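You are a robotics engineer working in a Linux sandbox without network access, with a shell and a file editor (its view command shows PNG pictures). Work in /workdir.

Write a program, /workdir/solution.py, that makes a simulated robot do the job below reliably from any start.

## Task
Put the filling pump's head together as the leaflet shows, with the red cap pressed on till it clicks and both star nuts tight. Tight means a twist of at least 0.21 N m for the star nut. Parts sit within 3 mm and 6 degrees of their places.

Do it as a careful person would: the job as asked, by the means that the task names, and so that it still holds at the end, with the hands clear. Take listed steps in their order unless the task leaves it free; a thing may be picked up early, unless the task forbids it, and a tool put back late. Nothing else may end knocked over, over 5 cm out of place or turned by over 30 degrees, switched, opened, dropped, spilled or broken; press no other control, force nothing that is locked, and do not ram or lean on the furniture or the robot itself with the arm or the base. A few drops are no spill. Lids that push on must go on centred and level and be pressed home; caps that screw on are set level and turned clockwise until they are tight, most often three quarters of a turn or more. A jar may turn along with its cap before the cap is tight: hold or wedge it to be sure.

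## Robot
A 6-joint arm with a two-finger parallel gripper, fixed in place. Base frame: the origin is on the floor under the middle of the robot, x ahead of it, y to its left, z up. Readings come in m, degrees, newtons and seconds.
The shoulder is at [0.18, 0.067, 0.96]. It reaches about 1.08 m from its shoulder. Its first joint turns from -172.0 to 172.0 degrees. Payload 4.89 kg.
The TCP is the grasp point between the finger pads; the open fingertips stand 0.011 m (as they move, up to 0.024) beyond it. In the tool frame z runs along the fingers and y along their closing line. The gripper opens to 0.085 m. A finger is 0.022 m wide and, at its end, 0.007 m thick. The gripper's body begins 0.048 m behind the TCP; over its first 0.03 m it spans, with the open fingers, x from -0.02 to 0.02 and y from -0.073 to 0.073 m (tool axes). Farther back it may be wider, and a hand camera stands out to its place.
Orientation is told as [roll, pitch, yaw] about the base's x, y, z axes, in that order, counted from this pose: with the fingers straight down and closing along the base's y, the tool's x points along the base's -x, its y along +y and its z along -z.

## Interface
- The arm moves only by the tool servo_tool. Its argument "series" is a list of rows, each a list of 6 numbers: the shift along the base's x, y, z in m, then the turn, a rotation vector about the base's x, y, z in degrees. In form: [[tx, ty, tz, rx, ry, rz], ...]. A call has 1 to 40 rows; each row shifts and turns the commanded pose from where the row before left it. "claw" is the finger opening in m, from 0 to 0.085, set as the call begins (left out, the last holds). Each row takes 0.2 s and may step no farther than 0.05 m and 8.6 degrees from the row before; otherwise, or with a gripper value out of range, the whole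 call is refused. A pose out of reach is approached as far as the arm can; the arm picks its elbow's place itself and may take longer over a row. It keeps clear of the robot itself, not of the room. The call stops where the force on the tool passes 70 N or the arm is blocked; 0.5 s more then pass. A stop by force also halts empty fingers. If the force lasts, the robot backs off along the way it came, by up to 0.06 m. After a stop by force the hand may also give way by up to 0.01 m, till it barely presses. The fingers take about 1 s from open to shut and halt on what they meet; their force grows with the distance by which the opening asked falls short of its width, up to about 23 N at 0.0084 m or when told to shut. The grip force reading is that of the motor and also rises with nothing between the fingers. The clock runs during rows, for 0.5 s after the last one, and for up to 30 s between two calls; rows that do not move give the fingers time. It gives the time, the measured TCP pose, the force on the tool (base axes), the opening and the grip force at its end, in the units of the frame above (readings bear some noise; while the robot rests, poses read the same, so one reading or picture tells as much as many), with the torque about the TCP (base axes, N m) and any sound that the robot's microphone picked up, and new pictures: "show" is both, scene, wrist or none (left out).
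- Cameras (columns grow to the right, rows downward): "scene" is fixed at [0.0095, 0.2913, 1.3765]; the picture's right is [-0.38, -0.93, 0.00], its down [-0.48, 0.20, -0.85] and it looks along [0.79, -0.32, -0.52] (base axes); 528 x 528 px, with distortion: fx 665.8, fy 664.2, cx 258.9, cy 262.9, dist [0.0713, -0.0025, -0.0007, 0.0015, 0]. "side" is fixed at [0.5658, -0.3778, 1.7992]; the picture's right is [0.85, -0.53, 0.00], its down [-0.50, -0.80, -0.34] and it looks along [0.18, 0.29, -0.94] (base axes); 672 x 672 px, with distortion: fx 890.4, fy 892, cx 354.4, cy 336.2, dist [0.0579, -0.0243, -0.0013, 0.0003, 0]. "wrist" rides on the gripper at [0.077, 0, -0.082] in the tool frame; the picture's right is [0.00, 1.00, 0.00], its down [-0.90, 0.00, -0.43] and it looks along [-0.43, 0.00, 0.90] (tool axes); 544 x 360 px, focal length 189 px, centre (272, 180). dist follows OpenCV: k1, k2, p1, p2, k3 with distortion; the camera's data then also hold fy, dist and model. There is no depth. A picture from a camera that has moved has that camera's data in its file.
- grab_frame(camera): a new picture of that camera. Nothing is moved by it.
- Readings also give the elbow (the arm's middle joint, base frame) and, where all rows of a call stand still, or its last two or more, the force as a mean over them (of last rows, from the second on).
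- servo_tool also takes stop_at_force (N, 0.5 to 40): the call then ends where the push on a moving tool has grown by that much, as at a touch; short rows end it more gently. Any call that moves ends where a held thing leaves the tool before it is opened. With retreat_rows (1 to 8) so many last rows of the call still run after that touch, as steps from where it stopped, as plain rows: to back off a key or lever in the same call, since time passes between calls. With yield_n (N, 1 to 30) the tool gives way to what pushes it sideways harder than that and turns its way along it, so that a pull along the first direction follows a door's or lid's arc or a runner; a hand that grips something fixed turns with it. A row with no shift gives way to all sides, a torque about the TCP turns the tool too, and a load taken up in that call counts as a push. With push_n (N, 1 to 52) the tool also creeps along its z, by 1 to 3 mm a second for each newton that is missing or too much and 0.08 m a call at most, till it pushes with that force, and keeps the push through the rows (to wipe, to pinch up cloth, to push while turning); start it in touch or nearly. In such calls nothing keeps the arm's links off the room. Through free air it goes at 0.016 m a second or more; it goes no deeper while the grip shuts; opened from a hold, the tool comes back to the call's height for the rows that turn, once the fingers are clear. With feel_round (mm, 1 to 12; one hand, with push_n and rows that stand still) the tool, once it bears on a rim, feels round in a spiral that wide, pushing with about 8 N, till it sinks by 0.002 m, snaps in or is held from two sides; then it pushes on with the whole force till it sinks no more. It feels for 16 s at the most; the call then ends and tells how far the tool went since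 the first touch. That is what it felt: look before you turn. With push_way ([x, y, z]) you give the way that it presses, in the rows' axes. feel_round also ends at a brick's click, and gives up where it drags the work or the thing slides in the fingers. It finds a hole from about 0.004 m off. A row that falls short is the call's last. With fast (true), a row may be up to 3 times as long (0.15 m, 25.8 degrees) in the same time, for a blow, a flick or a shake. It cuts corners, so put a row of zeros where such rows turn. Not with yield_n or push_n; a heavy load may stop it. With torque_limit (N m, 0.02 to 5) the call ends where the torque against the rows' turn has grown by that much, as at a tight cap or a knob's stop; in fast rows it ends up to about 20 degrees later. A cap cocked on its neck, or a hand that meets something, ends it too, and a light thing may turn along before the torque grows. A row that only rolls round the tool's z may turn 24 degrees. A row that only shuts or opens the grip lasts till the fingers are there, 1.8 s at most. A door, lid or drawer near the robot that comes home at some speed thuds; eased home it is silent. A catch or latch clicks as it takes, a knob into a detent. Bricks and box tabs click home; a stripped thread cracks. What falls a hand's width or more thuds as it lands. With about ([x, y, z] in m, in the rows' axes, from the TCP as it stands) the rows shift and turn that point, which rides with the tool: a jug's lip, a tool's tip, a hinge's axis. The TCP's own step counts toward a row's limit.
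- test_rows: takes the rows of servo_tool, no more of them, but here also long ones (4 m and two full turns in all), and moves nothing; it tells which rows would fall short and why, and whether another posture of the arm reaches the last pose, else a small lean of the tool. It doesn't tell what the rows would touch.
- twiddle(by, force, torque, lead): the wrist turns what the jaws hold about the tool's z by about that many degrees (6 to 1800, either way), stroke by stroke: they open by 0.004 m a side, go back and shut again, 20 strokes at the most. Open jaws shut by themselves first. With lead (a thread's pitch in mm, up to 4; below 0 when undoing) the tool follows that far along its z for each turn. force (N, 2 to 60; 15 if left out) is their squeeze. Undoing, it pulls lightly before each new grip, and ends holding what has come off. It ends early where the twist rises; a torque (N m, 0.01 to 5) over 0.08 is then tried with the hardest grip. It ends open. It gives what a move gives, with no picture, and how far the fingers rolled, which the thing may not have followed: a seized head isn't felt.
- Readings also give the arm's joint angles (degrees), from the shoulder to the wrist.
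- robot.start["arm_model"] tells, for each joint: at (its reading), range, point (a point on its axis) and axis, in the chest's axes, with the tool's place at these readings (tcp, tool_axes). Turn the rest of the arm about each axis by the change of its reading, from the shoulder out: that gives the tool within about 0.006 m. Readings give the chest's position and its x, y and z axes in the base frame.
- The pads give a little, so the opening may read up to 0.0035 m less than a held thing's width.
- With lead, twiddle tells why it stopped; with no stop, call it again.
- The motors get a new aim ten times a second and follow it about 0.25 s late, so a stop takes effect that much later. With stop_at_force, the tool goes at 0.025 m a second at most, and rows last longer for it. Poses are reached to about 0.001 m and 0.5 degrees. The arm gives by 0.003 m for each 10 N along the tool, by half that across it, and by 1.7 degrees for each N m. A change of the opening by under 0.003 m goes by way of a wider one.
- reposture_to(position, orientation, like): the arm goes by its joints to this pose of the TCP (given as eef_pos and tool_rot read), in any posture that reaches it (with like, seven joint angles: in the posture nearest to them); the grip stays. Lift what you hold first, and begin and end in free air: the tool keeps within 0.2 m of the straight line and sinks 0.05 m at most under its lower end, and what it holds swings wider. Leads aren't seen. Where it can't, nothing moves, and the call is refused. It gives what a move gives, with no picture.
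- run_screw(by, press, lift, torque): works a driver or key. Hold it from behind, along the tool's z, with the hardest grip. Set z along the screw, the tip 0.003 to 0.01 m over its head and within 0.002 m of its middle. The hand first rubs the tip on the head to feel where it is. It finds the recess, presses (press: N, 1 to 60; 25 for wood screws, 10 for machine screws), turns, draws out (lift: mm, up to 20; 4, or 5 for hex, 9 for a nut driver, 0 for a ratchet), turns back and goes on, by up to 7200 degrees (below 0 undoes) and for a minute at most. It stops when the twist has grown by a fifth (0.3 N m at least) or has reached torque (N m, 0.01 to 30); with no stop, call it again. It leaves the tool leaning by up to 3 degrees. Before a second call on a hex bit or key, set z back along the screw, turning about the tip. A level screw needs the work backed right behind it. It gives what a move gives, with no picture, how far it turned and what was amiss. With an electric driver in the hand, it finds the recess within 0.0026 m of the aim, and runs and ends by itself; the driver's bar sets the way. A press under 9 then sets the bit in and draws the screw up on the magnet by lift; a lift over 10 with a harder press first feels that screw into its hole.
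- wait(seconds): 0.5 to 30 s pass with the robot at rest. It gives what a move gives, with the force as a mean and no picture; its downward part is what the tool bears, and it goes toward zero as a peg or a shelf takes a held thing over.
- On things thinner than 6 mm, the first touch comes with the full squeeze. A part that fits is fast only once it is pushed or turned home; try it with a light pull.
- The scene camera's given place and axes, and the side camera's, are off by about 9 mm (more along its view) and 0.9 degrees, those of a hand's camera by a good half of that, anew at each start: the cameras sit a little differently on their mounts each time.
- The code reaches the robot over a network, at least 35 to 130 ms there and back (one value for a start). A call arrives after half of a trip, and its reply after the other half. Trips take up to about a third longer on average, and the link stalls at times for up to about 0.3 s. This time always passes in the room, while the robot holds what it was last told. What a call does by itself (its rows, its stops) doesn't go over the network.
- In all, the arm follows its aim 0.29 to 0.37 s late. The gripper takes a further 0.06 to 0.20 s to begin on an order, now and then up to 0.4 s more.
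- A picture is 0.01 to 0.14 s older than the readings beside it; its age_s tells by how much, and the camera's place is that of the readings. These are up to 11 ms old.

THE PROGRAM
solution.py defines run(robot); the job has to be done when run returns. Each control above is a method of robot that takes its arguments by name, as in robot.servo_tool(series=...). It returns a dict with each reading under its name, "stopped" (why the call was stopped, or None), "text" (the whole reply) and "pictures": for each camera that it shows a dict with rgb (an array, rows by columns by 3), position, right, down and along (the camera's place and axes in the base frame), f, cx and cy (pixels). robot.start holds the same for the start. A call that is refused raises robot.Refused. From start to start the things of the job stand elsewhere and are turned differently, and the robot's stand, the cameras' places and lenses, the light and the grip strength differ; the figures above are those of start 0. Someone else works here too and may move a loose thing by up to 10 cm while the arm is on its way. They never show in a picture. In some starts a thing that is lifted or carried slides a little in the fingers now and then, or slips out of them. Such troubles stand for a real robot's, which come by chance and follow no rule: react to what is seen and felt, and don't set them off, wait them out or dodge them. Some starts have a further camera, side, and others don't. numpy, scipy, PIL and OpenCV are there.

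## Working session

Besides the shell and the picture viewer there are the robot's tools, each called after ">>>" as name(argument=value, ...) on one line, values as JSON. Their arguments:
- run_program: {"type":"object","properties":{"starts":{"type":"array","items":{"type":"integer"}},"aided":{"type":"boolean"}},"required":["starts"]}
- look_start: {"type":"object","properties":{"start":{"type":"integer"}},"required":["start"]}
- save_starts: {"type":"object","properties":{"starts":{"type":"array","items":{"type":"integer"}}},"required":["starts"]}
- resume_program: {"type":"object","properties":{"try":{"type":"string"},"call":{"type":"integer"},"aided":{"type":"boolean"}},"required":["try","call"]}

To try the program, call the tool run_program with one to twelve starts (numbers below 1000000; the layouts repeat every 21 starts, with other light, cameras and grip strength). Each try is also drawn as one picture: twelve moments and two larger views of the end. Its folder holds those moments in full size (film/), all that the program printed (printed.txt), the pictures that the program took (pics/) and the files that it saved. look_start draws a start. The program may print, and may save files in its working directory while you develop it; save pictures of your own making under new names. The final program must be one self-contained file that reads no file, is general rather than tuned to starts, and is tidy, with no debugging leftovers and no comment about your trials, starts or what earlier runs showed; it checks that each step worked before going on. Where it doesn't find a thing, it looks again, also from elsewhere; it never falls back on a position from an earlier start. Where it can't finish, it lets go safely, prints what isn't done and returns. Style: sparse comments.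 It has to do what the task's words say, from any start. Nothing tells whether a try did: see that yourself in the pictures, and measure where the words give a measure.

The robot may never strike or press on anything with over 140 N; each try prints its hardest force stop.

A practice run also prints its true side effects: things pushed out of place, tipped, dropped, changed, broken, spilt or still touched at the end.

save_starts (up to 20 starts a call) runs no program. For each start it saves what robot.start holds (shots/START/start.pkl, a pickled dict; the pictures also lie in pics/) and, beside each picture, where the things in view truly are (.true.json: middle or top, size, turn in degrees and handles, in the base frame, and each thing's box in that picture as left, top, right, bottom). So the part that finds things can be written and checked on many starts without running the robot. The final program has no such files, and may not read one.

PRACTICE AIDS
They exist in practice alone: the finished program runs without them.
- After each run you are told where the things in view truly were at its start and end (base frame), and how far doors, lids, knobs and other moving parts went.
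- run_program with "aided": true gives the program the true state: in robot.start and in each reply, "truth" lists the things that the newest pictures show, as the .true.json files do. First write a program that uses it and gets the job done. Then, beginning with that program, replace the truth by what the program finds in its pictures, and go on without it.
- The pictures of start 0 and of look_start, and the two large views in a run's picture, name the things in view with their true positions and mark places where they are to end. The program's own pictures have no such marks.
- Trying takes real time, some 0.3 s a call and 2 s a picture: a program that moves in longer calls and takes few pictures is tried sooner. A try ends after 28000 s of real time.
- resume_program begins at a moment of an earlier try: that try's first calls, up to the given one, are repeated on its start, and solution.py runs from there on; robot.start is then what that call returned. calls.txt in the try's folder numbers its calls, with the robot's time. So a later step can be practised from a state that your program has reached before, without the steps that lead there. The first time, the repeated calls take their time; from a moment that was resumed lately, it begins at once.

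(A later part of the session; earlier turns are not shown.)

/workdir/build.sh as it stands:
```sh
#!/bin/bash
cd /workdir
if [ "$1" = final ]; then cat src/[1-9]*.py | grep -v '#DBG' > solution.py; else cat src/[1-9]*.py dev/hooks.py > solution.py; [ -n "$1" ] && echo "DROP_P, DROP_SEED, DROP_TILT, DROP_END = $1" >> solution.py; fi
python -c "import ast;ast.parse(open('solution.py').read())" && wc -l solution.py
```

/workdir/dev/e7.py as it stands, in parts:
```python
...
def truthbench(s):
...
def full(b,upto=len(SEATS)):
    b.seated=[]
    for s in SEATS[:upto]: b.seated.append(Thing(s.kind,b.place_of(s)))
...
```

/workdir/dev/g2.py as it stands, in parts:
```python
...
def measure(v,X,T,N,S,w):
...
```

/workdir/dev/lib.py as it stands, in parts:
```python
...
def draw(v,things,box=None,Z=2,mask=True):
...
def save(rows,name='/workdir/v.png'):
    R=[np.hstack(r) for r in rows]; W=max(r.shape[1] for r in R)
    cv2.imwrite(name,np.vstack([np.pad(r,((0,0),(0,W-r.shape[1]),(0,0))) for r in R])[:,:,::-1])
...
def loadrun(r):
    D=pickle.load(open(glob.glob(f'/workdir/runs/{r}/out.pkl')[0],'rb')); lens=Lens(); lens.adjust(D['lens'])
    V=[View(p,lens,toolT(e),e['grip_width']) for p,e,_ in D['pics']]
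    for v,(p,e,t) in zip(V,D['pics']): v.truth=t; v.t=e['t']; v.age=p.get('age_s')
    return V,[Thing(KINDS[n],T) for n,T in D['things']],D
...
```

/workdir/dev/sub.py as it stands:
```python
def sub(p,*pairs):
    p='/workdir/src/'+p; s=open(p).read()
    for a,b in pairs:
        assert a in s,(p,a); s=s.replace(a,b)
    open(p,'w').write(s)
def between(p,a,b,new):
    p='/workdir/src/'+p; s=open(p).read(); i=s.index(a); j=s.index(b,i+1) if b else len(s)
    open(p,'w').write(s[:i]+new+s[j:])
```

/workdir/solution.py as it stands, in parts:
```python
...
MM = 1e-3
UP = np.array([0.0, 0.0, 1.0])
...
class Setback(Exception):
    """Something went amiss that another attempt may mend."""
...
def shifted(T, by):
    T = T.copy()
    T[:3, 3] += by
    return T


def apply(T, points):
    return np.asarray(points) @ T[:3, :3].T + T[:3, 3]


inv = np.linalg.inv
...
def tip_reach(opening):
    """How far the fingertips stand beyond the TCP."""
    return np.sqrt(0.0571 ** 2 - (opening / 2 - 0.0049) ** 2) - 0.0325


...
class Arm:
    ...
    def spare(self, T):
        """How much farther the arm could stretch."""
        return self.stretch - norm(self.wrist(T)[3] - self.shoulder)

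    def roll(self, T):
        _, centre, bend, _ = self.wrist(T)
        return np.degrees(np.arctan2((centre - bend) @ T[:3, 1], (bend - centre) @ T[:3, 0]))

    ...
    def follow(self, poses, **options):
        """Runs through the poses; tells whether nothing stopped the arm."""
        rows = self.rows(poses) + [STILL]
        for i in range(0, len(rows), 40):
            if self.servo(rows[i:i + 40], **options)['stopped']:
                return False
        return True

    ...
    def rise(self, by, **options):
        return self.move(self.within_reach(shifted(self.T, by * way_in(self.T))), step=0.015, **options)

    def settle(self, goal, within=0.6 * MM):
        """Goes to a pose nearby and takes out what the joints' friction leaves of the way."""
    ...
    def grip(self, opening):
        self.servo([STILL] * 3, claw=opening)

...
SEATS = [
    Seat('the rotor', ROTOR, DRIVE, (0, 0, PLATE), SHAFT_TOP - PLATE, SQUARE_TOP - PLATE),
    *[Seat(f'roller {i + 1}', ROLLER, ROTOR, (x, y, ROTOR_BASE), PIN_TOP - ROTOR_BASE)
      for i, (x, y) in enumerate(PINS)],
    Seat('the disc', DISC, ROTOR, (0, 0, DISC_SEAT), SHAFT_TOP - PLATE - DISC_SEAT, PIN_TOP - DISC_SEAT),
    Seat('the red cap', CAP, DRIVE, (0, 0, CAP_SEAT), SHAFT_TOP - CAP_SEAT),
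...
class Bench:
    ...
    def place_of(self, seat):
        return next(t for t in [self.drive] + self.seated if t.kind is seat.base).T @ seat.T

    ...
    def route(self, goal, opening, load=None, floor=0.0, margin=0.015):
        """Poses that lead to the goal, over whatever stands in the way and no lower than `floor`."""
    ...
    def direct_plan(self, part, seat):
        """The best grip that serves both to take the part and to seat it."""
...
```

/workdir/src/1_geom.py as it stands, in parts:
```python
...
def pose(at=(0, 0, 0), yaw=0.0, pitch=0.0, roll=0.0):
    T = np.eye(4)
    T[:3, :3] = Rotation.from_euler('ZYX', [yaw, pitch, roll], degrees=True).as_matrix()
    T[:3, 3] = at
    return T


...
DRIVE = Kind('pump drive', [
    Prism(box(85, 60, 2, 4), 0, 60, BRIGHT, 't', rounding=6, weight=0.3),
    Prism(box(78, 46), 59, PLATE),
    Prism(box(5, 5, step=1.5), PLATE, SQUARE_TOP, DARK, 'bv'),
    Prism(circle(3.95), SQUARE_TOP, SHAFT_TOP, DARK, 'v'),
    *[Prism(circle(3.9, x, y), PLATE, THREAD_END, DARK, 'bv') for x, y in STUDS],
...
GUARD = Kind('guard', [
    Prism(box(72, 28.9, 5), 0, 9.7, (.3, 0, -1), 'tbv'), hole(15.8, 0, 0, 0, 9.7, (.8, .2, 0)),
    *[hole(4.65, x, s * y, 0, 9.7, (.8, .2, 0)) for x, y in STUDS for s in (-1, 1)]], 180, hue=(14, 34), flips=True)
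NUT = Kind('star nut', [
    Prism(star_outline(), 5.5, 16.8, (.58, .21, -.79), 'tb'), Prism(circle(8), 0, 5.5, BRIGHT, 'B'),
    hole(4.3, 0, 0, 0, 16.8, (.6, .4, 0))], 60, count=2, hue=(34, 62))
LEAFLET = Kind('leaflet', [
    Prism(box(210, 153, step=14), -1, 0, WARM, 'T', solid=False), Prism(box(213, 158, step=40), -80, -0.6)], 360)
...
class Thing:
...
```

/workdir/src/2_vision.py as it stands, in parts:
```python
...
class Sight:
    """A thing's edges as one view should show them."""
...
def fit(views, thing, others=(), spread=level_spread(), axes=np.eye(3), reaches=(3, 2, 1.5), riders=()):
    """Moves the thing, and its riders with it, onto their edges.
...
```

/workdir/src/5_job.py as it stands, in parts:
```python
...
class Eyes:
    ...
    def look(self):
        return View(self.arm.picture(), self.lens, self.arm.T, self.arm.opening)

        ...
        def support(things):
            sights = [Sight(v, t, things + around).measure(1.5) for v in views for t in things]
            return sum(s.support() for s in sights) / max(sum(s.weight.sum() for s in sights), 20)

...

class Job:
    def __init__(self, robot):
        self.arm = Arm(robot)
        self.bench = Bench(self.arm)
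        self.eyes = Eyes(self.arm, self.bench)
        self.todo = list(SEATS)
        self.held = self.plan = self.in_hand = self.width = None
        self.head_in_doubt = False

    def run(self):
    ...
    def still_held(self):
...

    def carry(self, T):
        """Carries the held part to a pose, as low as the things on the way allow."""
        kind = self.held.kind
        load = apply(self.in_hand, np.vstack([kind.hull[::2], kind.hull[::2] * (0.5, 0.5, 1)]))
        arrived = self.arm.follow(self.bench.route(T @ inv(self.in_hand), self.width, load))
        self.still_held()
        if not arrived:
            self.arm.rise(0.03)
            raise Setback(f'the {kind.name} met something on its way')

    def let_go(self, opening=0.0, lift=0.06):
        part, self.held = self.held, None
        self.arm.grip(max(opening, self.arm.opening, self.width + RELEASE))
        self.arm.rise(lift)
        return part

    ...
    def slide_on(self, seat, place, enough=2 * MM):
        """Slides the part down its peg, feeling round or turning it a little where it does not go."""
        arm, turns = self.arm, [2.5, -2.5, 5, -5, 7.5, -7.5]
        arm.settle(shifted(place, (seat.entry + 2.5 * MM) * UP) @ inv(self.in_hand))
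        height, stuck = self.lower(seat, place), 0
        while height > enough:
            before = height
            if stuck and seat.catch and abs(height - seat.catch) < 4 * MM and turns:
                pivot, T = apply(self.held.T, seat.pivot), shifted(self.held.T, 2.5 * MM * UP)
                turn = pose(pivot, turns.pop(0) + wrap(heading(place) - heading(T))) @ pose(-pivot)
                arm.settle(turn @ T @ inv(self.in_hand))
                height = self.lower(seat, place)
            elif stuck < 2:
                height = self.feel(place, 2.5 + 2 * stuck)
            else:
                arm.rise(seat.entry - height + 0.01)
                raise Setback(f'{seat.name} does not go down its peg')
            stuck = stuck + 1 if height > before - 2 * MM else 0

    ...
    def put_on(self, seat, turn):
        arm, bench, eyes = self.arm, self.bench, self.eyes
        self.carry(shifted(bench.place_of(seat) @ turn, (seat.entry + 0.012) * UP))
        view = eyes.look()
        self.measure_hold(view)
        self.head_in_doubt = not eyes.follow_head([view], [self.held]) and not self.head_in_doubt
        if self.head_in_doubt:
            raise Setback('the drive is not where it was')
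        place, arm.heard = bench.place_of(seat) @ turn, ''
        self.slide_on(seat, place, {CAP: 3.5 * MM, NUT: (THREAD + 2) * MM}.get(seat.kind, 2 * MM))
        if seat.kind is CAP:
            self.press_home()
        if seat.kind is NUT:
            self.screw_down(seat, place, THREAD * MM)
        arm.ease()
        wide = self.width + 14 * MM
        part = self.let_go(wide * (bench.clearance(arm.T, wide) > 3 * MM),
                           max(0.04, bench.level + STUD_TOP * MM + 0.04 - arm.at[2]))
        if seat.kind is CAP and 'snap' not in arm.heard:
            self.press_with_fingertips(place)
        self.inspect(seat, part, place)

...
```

```bash
cd /workdir && echo "## 427"; sed -n '/== shoe 1/,/== star nut 1/p' runs/019_start427/log.txt | grep -v '!\|confirm' | cut -c1-150; echo "## 426";  sed -n '/== shoe 2/,/== the guard/p' runs/019_start426/log.txt | grep -v '!\|confirm'| cut -c1-150; echo "## 424"; sed -n '/== shoe 2/,/== the guard/p' runs/019_start424/log.txt | grep -v 'confirm'| cut -c1-190;  echo "## 439"; sed -n '/== roller 4/,/== the disc/p' runs/019_start439/log.txt | grep -v '!\|confirm'| cut -c1-150
```

```text
## 427
[174|43] == shoe 1 t 413.5
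[174|43]   plan track shoe direct lean 0 roll 160 w 58 room 14.5
[179|44]   grasp [ 0.1  -0.07 -1.01] w 57.9 [0.9 1.1 0.8]
[182|45]   hold [0.05 0.06 0.05] [0.01 0.09 0.15] 0.32 true [-1.  -0.3  3. ] tilt 5
[182|45]   SLID [1.84 0.07 3.58] [0.05 4.94 0.05] 0.86
[182|45]   head 0.8 0.87 shift 0.72 err [-0.4 -0.5 -1. ] 0 tilt 0
[184|45]   lower 60.2 off [0.08 0.28] [0.3 0.6 0.3] True None
[185|45]   feel -0.4 off [0.53 0.87] [ 0.4 -0.2  0.4] 455.3 stopped in row 3: it sank and bears again, or is held from two sides; the commanded pose i
[188|46]   head 0.52 0.7 shift 1.83 err [ 0.3  0.5 -1. ] 0 tilt 0
[188|46]   inspect [ 0.28  0.19 -0.  ] 1.5 0.77 err [ 0.4 -0.5 -1. ] -0 tilt 0
[188|46] == shoe 2 t 458.9
[188|46]   plan track shoe direct lean 0 roll -129 w 58 room 30.0
[193|47]   grasp [-0.1   0.05  0.79] w 58.0 [ 0.1 -0.1  0.2]
[195|48]   hold [-0.3  -0.19  0.04] [-0.01 -0.01  0.18] 0.87 true [-0.6 -0.3 -0.9] tilt 0
[195|48]   head 0.37 0.72 shift 1.93 err [ 0.  -1.3 -1. ] 0 tilt 0
[198|48]   lower 60.3 off [-0.01  0.12] [0.8 0.2 0.2] True None
[199|48]   feel 0.5 off [-0.73  0.66] [0.  0.3 0.5] 489.7 stopped in row 3: it sank and bears again, or is held from two sides; the commanded pose is 
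[202|49]   head 0.64 0.68 shift 0.58 err [-0.2 -1.1 -1. ] 0 tilt 0
[202|49]   inspect [ 0.11  0.26 -0.  ] -0.5 0.85 err [-0.5 -0.3 -1. ] -0 tilt 0
[202|49] == the guard t 493.4
[202|49]   plan guard direct lean 0 roll 7 w 58 room 4.5
[207|50]   grasp [ 0.05  0.21 -0.2 ] w 57.8 [-1.   0.6  1.6]
[209|51]   hold [ 0.23 -0.22 -0.44] [ 0.03 -0.05  0.17] 0.79 true [ 1.5  0.4 -1. ] tilt 0
[209|51]   head 0.3 0.34 shift 2.67 err [ 1.  -0.7 -1. ] 1 tilt 0
[212|51]   lower 4.6 off [-0.38 -0.49] [-0.5  0.8  1.1] True None
[213|51]   feel 0.7 off [-1.43  1.1 ] [ 1.8 -0.7  1.2] 526.7 stopped in row 3: it sank and bears again, or is held from two sides; the commanded pose 
[216|52]   head 0.26 0.75 shift 2.35 err [-1.1 -0.6 -0.9] 0 tilt 0
[216|52]   inspect [0.01 0.03 0.01] -0.0 0.78 err [-0.1 -1.6 -1.1] 0 tilt 0
[216|52] == star nut 1 t 530.0
## 426
[156|37] == shoe 2 t 331.0
[156|37]   plan track shoe direct lean 0 roll 2 w 58 room 30.0
[161|38]   grasp [ 0.35 -0.39 -0.09] w 58.0 [ 0.1  0.8 -0.5]
[163|39]   hold [-0.01  0.21  0.09] [-0.01  0.02 -0.59] 0.36 true [1.2 0.7 4.7] tilt 4
[163|39]   SLID [-3.07 -0.    4.74] [ 0.16 -4.46 -0.08] 0.93
[163|39]   head 0.66 0.79 shift 0.61 err [ 0.3  1.1 -0.6] 0 tilt 0
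[166|39]   lower 6.1 off [-0.38  0.96] [0.1 0.2 0.5] True None
[167|39]   feel 5.1 off [0.73 1.15] [-2.1 -0.4  0.3] 362.7 stopped in row 3: it sank and bears again, or is held from two sides; the commanded pose is
[168|39]   feel 5.1 off [-0.41  0.35] [ 1.5 -0.5  0.2] 369.2 stopped in row 3: it sank and bears again, or is held from two sides; the commanded pose 
[169|39] SETBACK shoe 2 does not go down its peg
[171|39]   set down [-0.46 -1.62  5.31] stopped in row 11: t
[179|42]   examine track shoe [ 0.45 -0.4   0.77] -> [ 0.45 -0.4   0.77] lean 0 0.87 err [ 0.1  1.2 -0.6] 0 tilt 0
[179|42]   plan track shoe direct lean 0 roll 24 w 58 room 30.0
[187|43]   grasp [-0.54 -0.29  0.22] w 58.0 [ 1.1 -0.6 -0.2]
[189|44]   hold [-0.38 -0.16  0.1 ] [ 0.   -0.11 -0.23] 0.88 true [-0.6 -0.3 -0.1] tilt 0
[189|44]   head 0.82 0.9 shift 0.67 err [ 0.4  0.7 -0.6] 0 tilt 0
[193|44]   lower -0.0 off [ 0.16 -1.17] [ 0.1 -0.8 -0.1] True None
[196|45]   head 0.64 0.67 shift 0.58 err [ 0.2  0.5 -0.6] 0 tilt 0
[196|45]   inspect [-0.75  0.06 -0.  ] -0.1 0.75 err [ 0.1  0.8 -0.6] -0 tilt 0
[196|45] == the guard t 430.0
## 424
[180|42] == shoe 2 t 425.6
[182|42]   plan track shoe ('stage', array([ 0.62, -0.67,  0.74]), 0, 18) lean 18 roll -155 w 58 room 30.0
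[187|43]   grasp [ 0.21 -0.25  0.21] w 57.8 [0.3 0.1 0.3]
[189|43]   set down [1.08 0.1  5.69] stopped in row 10: t
[197|46]   examine track shoe [ 0.63 -0.68  0.77] -> [ 0.63 -0.68  0.77] lean 0 0.76 err [ 1.  -0.6 -0.4] -0 tilt 0
[197|46]   plan track shoe direct lean 0 roll 29 w 58 room 30.0
[205|47]   grasp [-0.55  0.21  0.16] w 58.2 [0.5 0.3 0.4]
[206|47]     ! servo_tool 479.6 stopped in row 12: the held thing left the tool; the commanded pose is now the measured one None [0.542, -0.6053, 0.9133] 0.0001 [1.0, -0.2, 0.6]
[209|47] SETBACK the track shoe slipped out of the fingers
[211|48]   hunt track shoe [ 0.54 -0.61  0.74] [(0.79, array([ 0.59, -0.62,  0.77]))] [([0.585, -0.616, 0.768], 0), ([0.458, -0.629, 0.83], 0)]
[217|51]   examine track shoe [ 0.59 -0.62  0.77] -> [ 0.59 -0.62  0.77] lean 0 0.68 err [ 0.5 -0.2 -0.4] -0 tilt 0
[217|51]   plan track shoe direct lean 0 roll 24 w 58 room 14.6
[222|52]   grasp [ 0.29  0.67 -0.14] w 58.2 [ 0.2 -1.  -0.6]
[224|53]   hold [-0.42  0.15  0.44] [-0.01 -0.32 -0.03] 0.76 true [ 1.6 -1.2 -0. ] tilt 0
[224|53]   head 0.65 0.81 shift 1.75 err [ 1.2 -1.5 -0.4] -0 tilt 0
[228|53]   lower 59.9 off [0.48 0.53] [-0.8 -1.7  0.3] True None
[229|53]     ! servo_tool 540.1 stopped in row 3: it sank and bears again, or is held from two sides; the commanded pose is now the measured one None [0.4543, -0.5303, 0.8615] 0.0582 [0.5, 0
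[229|53]   feel 0.2 off [-0.1   0.08] [0.5 0.2 0.8] 540.1 stopped in row 3: it sank and bears again, or is held from two sides; the commanded pose is now the measured one []
[232|54]   head 0.64 0.67 shift 0.78 err [ 1.  -1.1 -0.4] -0 tilt 0
[232|54]   inspect [ 0.38  0.19 -0.  ] 0.5 0.64 err [ 0.6 -1.  -0.4] 0 tilt 0
[232|54] == the guard t 544.0
## 439
[82|24] == roller 4 t 227.7
[82|24]   plan roller direct lean 0 roll 4 w 18 room 20.8
[87|25]   grasp [-0.67  0.06  0.76] w 16.9 [ 0.3 -0.5  0.8]
[89|26]   hold [0.52 0.46 0.02] [-0.   -0.01 -0.  ] 0.69 true [ 0.4  0.4 -0.1] tilt 0
[89|26]   head 0.6 0.64 shift 0.35 err [-0.6 -0.7 -0.6] -0 tilt 0
[92|26]   lower 25.7 off [ 0.01 -0.05] [0.9 0.1 0.7] True None
[93|26]   feel 0.2 off [-1.15 -2.5 ] [11.3  2.   9.2] 271.1 None []
[94|26]   ease [ 6.6 -0.5  6.9]
[95|26]   ease [1.8 5.  8.7]
[96|26]   ease [2.9 4.8 9.4]
[99|27]   head 0.55 0.56 shift 0.28 err [-0.5 -0.9 -0.6] -0 tilt 0
[99|27]   inspect [-2.39  0.41 -0.  ] -0.1 0.85 err [-0.3 -1.2 -0.8] 0 tilt 0
[99|27] == the disc t 279.2
```

```bash
cd /workdir && for d in runs/01[6-9]_*; do awk -v d=$d '/==/{s=$3" "$4} / head /{if ($4<0.5) print substr(d,6), s, $0}' $d/log.txt; done | cut -c1-140
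```

```text
017_start19 shoe 1 [243|56]   head 0.04 0.08 shift 3.36 err [ 16.6 -13.5  -0.8] 16 tilt 0
017_start19 shoe 1 [251|58]   head 0.03 0.07 shift 5.51 err [ 15.4 -11.2  -0.8] 16 tilt 0
017_start19 the guard [309|71]   head 0.09 0.47 shift 3.83 err [ 1.9  1.8 -0.8] 2 tilt 0
018_start211 the guard [177|50]   head 0.35 0.44 shift 0.64 err [ 0.4 -0.3 -0.8] -0 tilt 0
018_start228 the guard [180|42]   head 0.43 0.49 shift 0.42 err [ 0.7 -0.5 -0.5] -0 tilt 0
018_start230 the guard [149|41]   head 0.09 0.35 shift 2.04 err [ 0.8  0.6 -0.8] 0 tilt 0
019_start424 the guard [241|56]   head 0.28 0.3 shift 0.63 err [ 1.4 -1.  -0.4] -0 tilt 0
019_start424 the guard [257|60]   head 0.26 0.27 shift 0.46 err [ 1.3 -0.8 -0.4] -0 tilt 0
019_start427 roller 4 [125|35]   head 0.33 0.49 shift 1.57 err [-0.9 -0.5 -1. ] -0 tilt 0
019_start427 the guard [209|51]   head 0.3 0.34 shift 2.67 err [ 1.  -0.7 -1. ] 1 tilt 0
```

```bash
cd /workdir && python - <<'EOF'
exec(open('/workdir/dev/lib.py').read())
rows=[]
for r,i in (('019_start424',56),('019_start427',51),('018_start230',41)):
    V,th,D=loadrun(r); v=V[i]
    tr=[t for t in v.truth if t['name']=='pump drive'][0]; dr=[t for t in th if t.kind is DRIVE][0]
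    head=[t for t in th if t.kind not in (LEAFLET,NUT,GUARD)]
    tg=[t for t in v.truth if t['name']=='rotor guard'][0]
    g=Thing(GUARD,pose(np.array(tg['centre'])-GUARD.middle,tg['yaw'])); fit([v],g,spread=[.002,.002,.002,.01,.01,.03])
    print(r,[(t.kind.name,len(s.pixels),round(s.support()/max(s.weight.sum(),1),2)) for t in head for s in [Sight(v,t,head+[g]).measure(1.5)]])
    rows.append(draw(v,head+[g],(130,40,290,290),Z=1.5 and 2,mask=False)[:, 60:520])
save([rows])
EOF
```

```text
019_start424 [('pump drive', 72, np.float64(0.7)), ('rotor', 0, np.float64(0.0)), ('roller', 0, np.float64(0.0)), ('roller', 0, np.float64(0.0)), ('roller', 0, np.float64(0.0)), ('roller', 0, np.float64(0.0)), ('rotor disc', 0, np.float64(0.0)), ('red cap', 0, np.float64(0.0)), ('track shoe', 0, np.float64(0.0)), ('track shoe', 68, np.float64(0.09))]
019_start427 [('pump drive', 40, np.float64(0.02)), ('rotor', 0, np.float64(0.0)), ('roller', 0, np.float64(0.0)), ('roller', 0, np.float64(0.0)), ('roller', 0, np.float64(0.0)), ('roller', 0, np.float64(0.0)), ('rotor disc', 0, np.float64(0.0)), ('red cap', 0, np.float64(0.0)), ('track shoe', 0, np.float64(0.0)), ('track shoe', 0, np.float64(0.0))]
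018_start230 [('pump drive', 41, np.float64(0.43)), ('rotor', 0, np.float64(0.0)), ('roller', 0, np.float64(0.0)), ('roller', 0, np.float64(0.0)), ('roller', 0, np.float64(0.0)), ('roller', 0, np.float64(0.0)), ('rotor disc', 0, np.float64(0.0)), ('red cap', 0, np.float64(0.0)), ('track shoe', 0, np.float64(0.0)), ('track shoe', 29, np.float64(0.11))]
```

View /workdir/v.png

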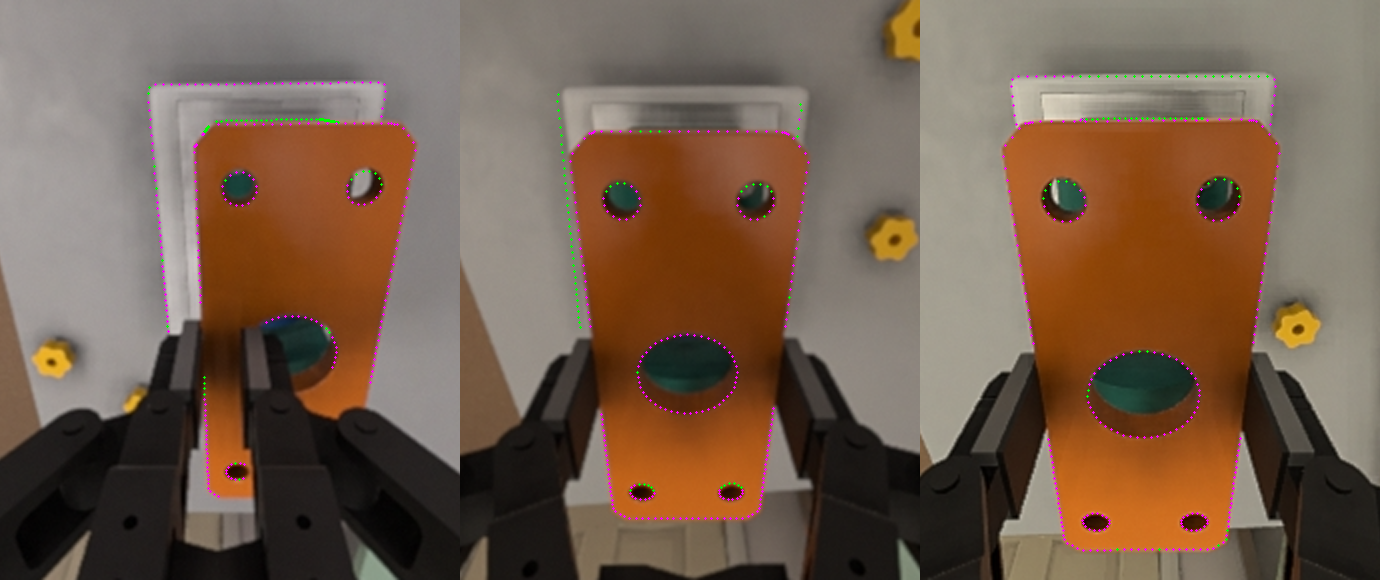

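```bash
cd /workdir && cat > /tmp/ed.py <<'EOF'
exec(open('dev/sub.py').read())
between('5_job.py','    def carry(self, T):','    def let_go(','''    def carry(self, T):
        """Carries the held part to a pose: low, yet so that the fingers would pass over it if it fell."""
        arm, kind = self.arm, self.held.kind
        load = apply(self.in_hand, np.vstack([kind.hull[::2], kind.hull[::2] * (0.5, 0.5, 1)]))
        floor = self.bench.level + 0.034 + tip_reach(self.width)
        arrived = arm.follow(self.bench.route(T @ inv(self.in_hand), self.width, load, floor))
        self.still_held()
        if not arrived:
            arm.rise(0.03)
            arm.grip(0)
            self.still_held()
            raise Setback(f'the {kind.name} met something on its way')

''')
sub('5_job.py',
("""        self.carry(shifted(bench.place_of(seat) @ turn, (seat.entry + 0.012) * UP))
        view = eyes.look()
""","""        above = shifted(bench.place_of(seat) @ turn, (seat.entry + 0.012) * UP)
        if seat.kind is GUARD:
            # Right over the head, the guard would hide it.
            above = shifted(above, 0.06 * above[:3, 1] * np.sign(above[:3, 1] @ (arm.shoulder - above[:3, 3])))
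        self.carry(above)
        view = eyes.look()
"""))
EOF
python /tmp/ed.py && ./build.sh && grep -n "def put_on" -A16 solution.py && python - <<'EOF'
exec(open('/workdir/dev/e7.py').read().split("if __name__")[0])
for s in range(21):
    a,b=truthbench(s); g=[t for t in b.loose if t.kind is GUARD][0]; b.loose=[t for t in b.loose if t.kind in (GUARD,NUT)]; full(b,9); seat=SEATS[9]
    pl=b.direct_plan(g,seat)
    if not pl: print(s,'no direct'); continue
    above=shifted(b.place_of(seat)@pose(yaw=pl.turn),(seat.entry+.012)*UP); above=shifted(above,.06*above[:3,1]*np.sign(above[:3,1]@(a.shoulder-above[:3,3])))
    T=above@pl.hold; print(s,'spare %.0f roll %.0f'%(a.spare(T)*1e3,a.roll(T)),end='; ')
EOF
```

```text
2091 solution.py
1894:    def put_on(self, seat, turn):
1895-        arm, bench, eyes = self.arm, self.bench, self.eyes
1896-        above = shifted(bench.place_of(seat) @ turn, (seat.entry + 0.012) * UP)
1897-        if seat.kind is GUARD:
1898-            # Right over the head, the guard would hide it.
1899-            above = shifted(above, 0.06 * above[:3, 1] * np.sign(above[:3, 1] @ (arm.shoulder - above[:3, 3])))
1900-        self.carry(above)
1901-        view = eyes.look()
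1902-        self.measure_hold(view)
1903-        self.head_in_doubt = not eyes.follow_head([view], [self.held]) and not self.head_in_doubt
1904-        if self.head_in_doubt:
1905-            raise Setback('the drive is not where it was')
1906-        place, arm.heard = bench.place_of(seat) @ turn, ''
1907-        self.slide_on(seat, place, {CAP: 3.5 * MM, NUT: (THREAD + 2) * MM}.get(seat.kind, 2 * MM))
1908-        if seat.kind is CAP:
1909-            self.press_home()
1910-        if seat.kind is NUT:
0 spare 172 roll -57; 1 spare 179 roll 32; 2 spare 301 roll 30; 3 spare 218 roll 29; 4 spare 232 roll 15; 5 spare 244 roll -9; 6 spare 190 roll 16; 7 spare 190 roll 26; 8 spare 129 roll 17; 9 spare 293 roll -59; 10 spare 169 roll 12; 11 spare 147 roll -5; 12 spare 174 roll 14; 13 spare 242 roll 18; 14 spare 323 roll -53; 15 spare 165 roll 24; 16 spare 175 roll 19; 17 spare 189 roll -7; 18 spare 208 roll 50; 19 spare 179 roll 31; 20 spare 261 roll 25; 
```

```bash
cd /workdir && cat > /tmp/ed.py <<'EOF'
exec(open('dev/sub.py').read())
sub('5_job.py',
("""        arm.settle(shifted(place, (seat.entry + 2.5 * MM) * UP) @ inv(self.in_hand))
""","""        arm.settle(shifted(place, (seat.entry + HOVER) * UP) @ inv(self.in_hand), 5 * MM)
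        arm.settle(shifted(place, (seat.entry + 2.5 * MM) * UP) @ inv(self.in_hand))
"""),
("(seat.entry + 0.012) * UP)","(seat.entry + HOVER) * UP)"),
("class Job:\n","HOVER = 12 * MM\n\n\nclass Job:\n"))
EOF
python /tmp/ed.py && ./build.sh && grep -n "HOVER" -B1 -A1 solution.py && tail -5 solution.py | head -3; grep -n "^DROP_P" solution.py
```

```text
2095 solution.py
1621-
1622:HOVER = 12 * MM
1623-
--
1830-        arm, turns = self.arm, [2.5, -2.5, 5, -5, 7.5, -7.5]
1831:        arm.settle(shifted(place, (seat.entry + HOVER) * UP) @ inv(self.in_hand), 5 * MM)
1832-        arm.settle(shifted(place, (seat.entry + 2.5 * MM) * UP) @ inv(self.in_hand))
--
1899-        arm, bench, eyes = self.arm, self.bench, self.eyes
1900:        above = shifted(bench.place_of(seat) @ turn, (seat.entry + HOVER) * UP)
1901-        if seat.kind is GUARD:
DROP_P, DROP_SEED, DROP_TILT, DROP_END = 0, 0, 0, 0

def crash_note(e):
2091:DROP_P, DROP_SEED, DROP_TILT, DROP_END = 0, 0, 0, 0
```

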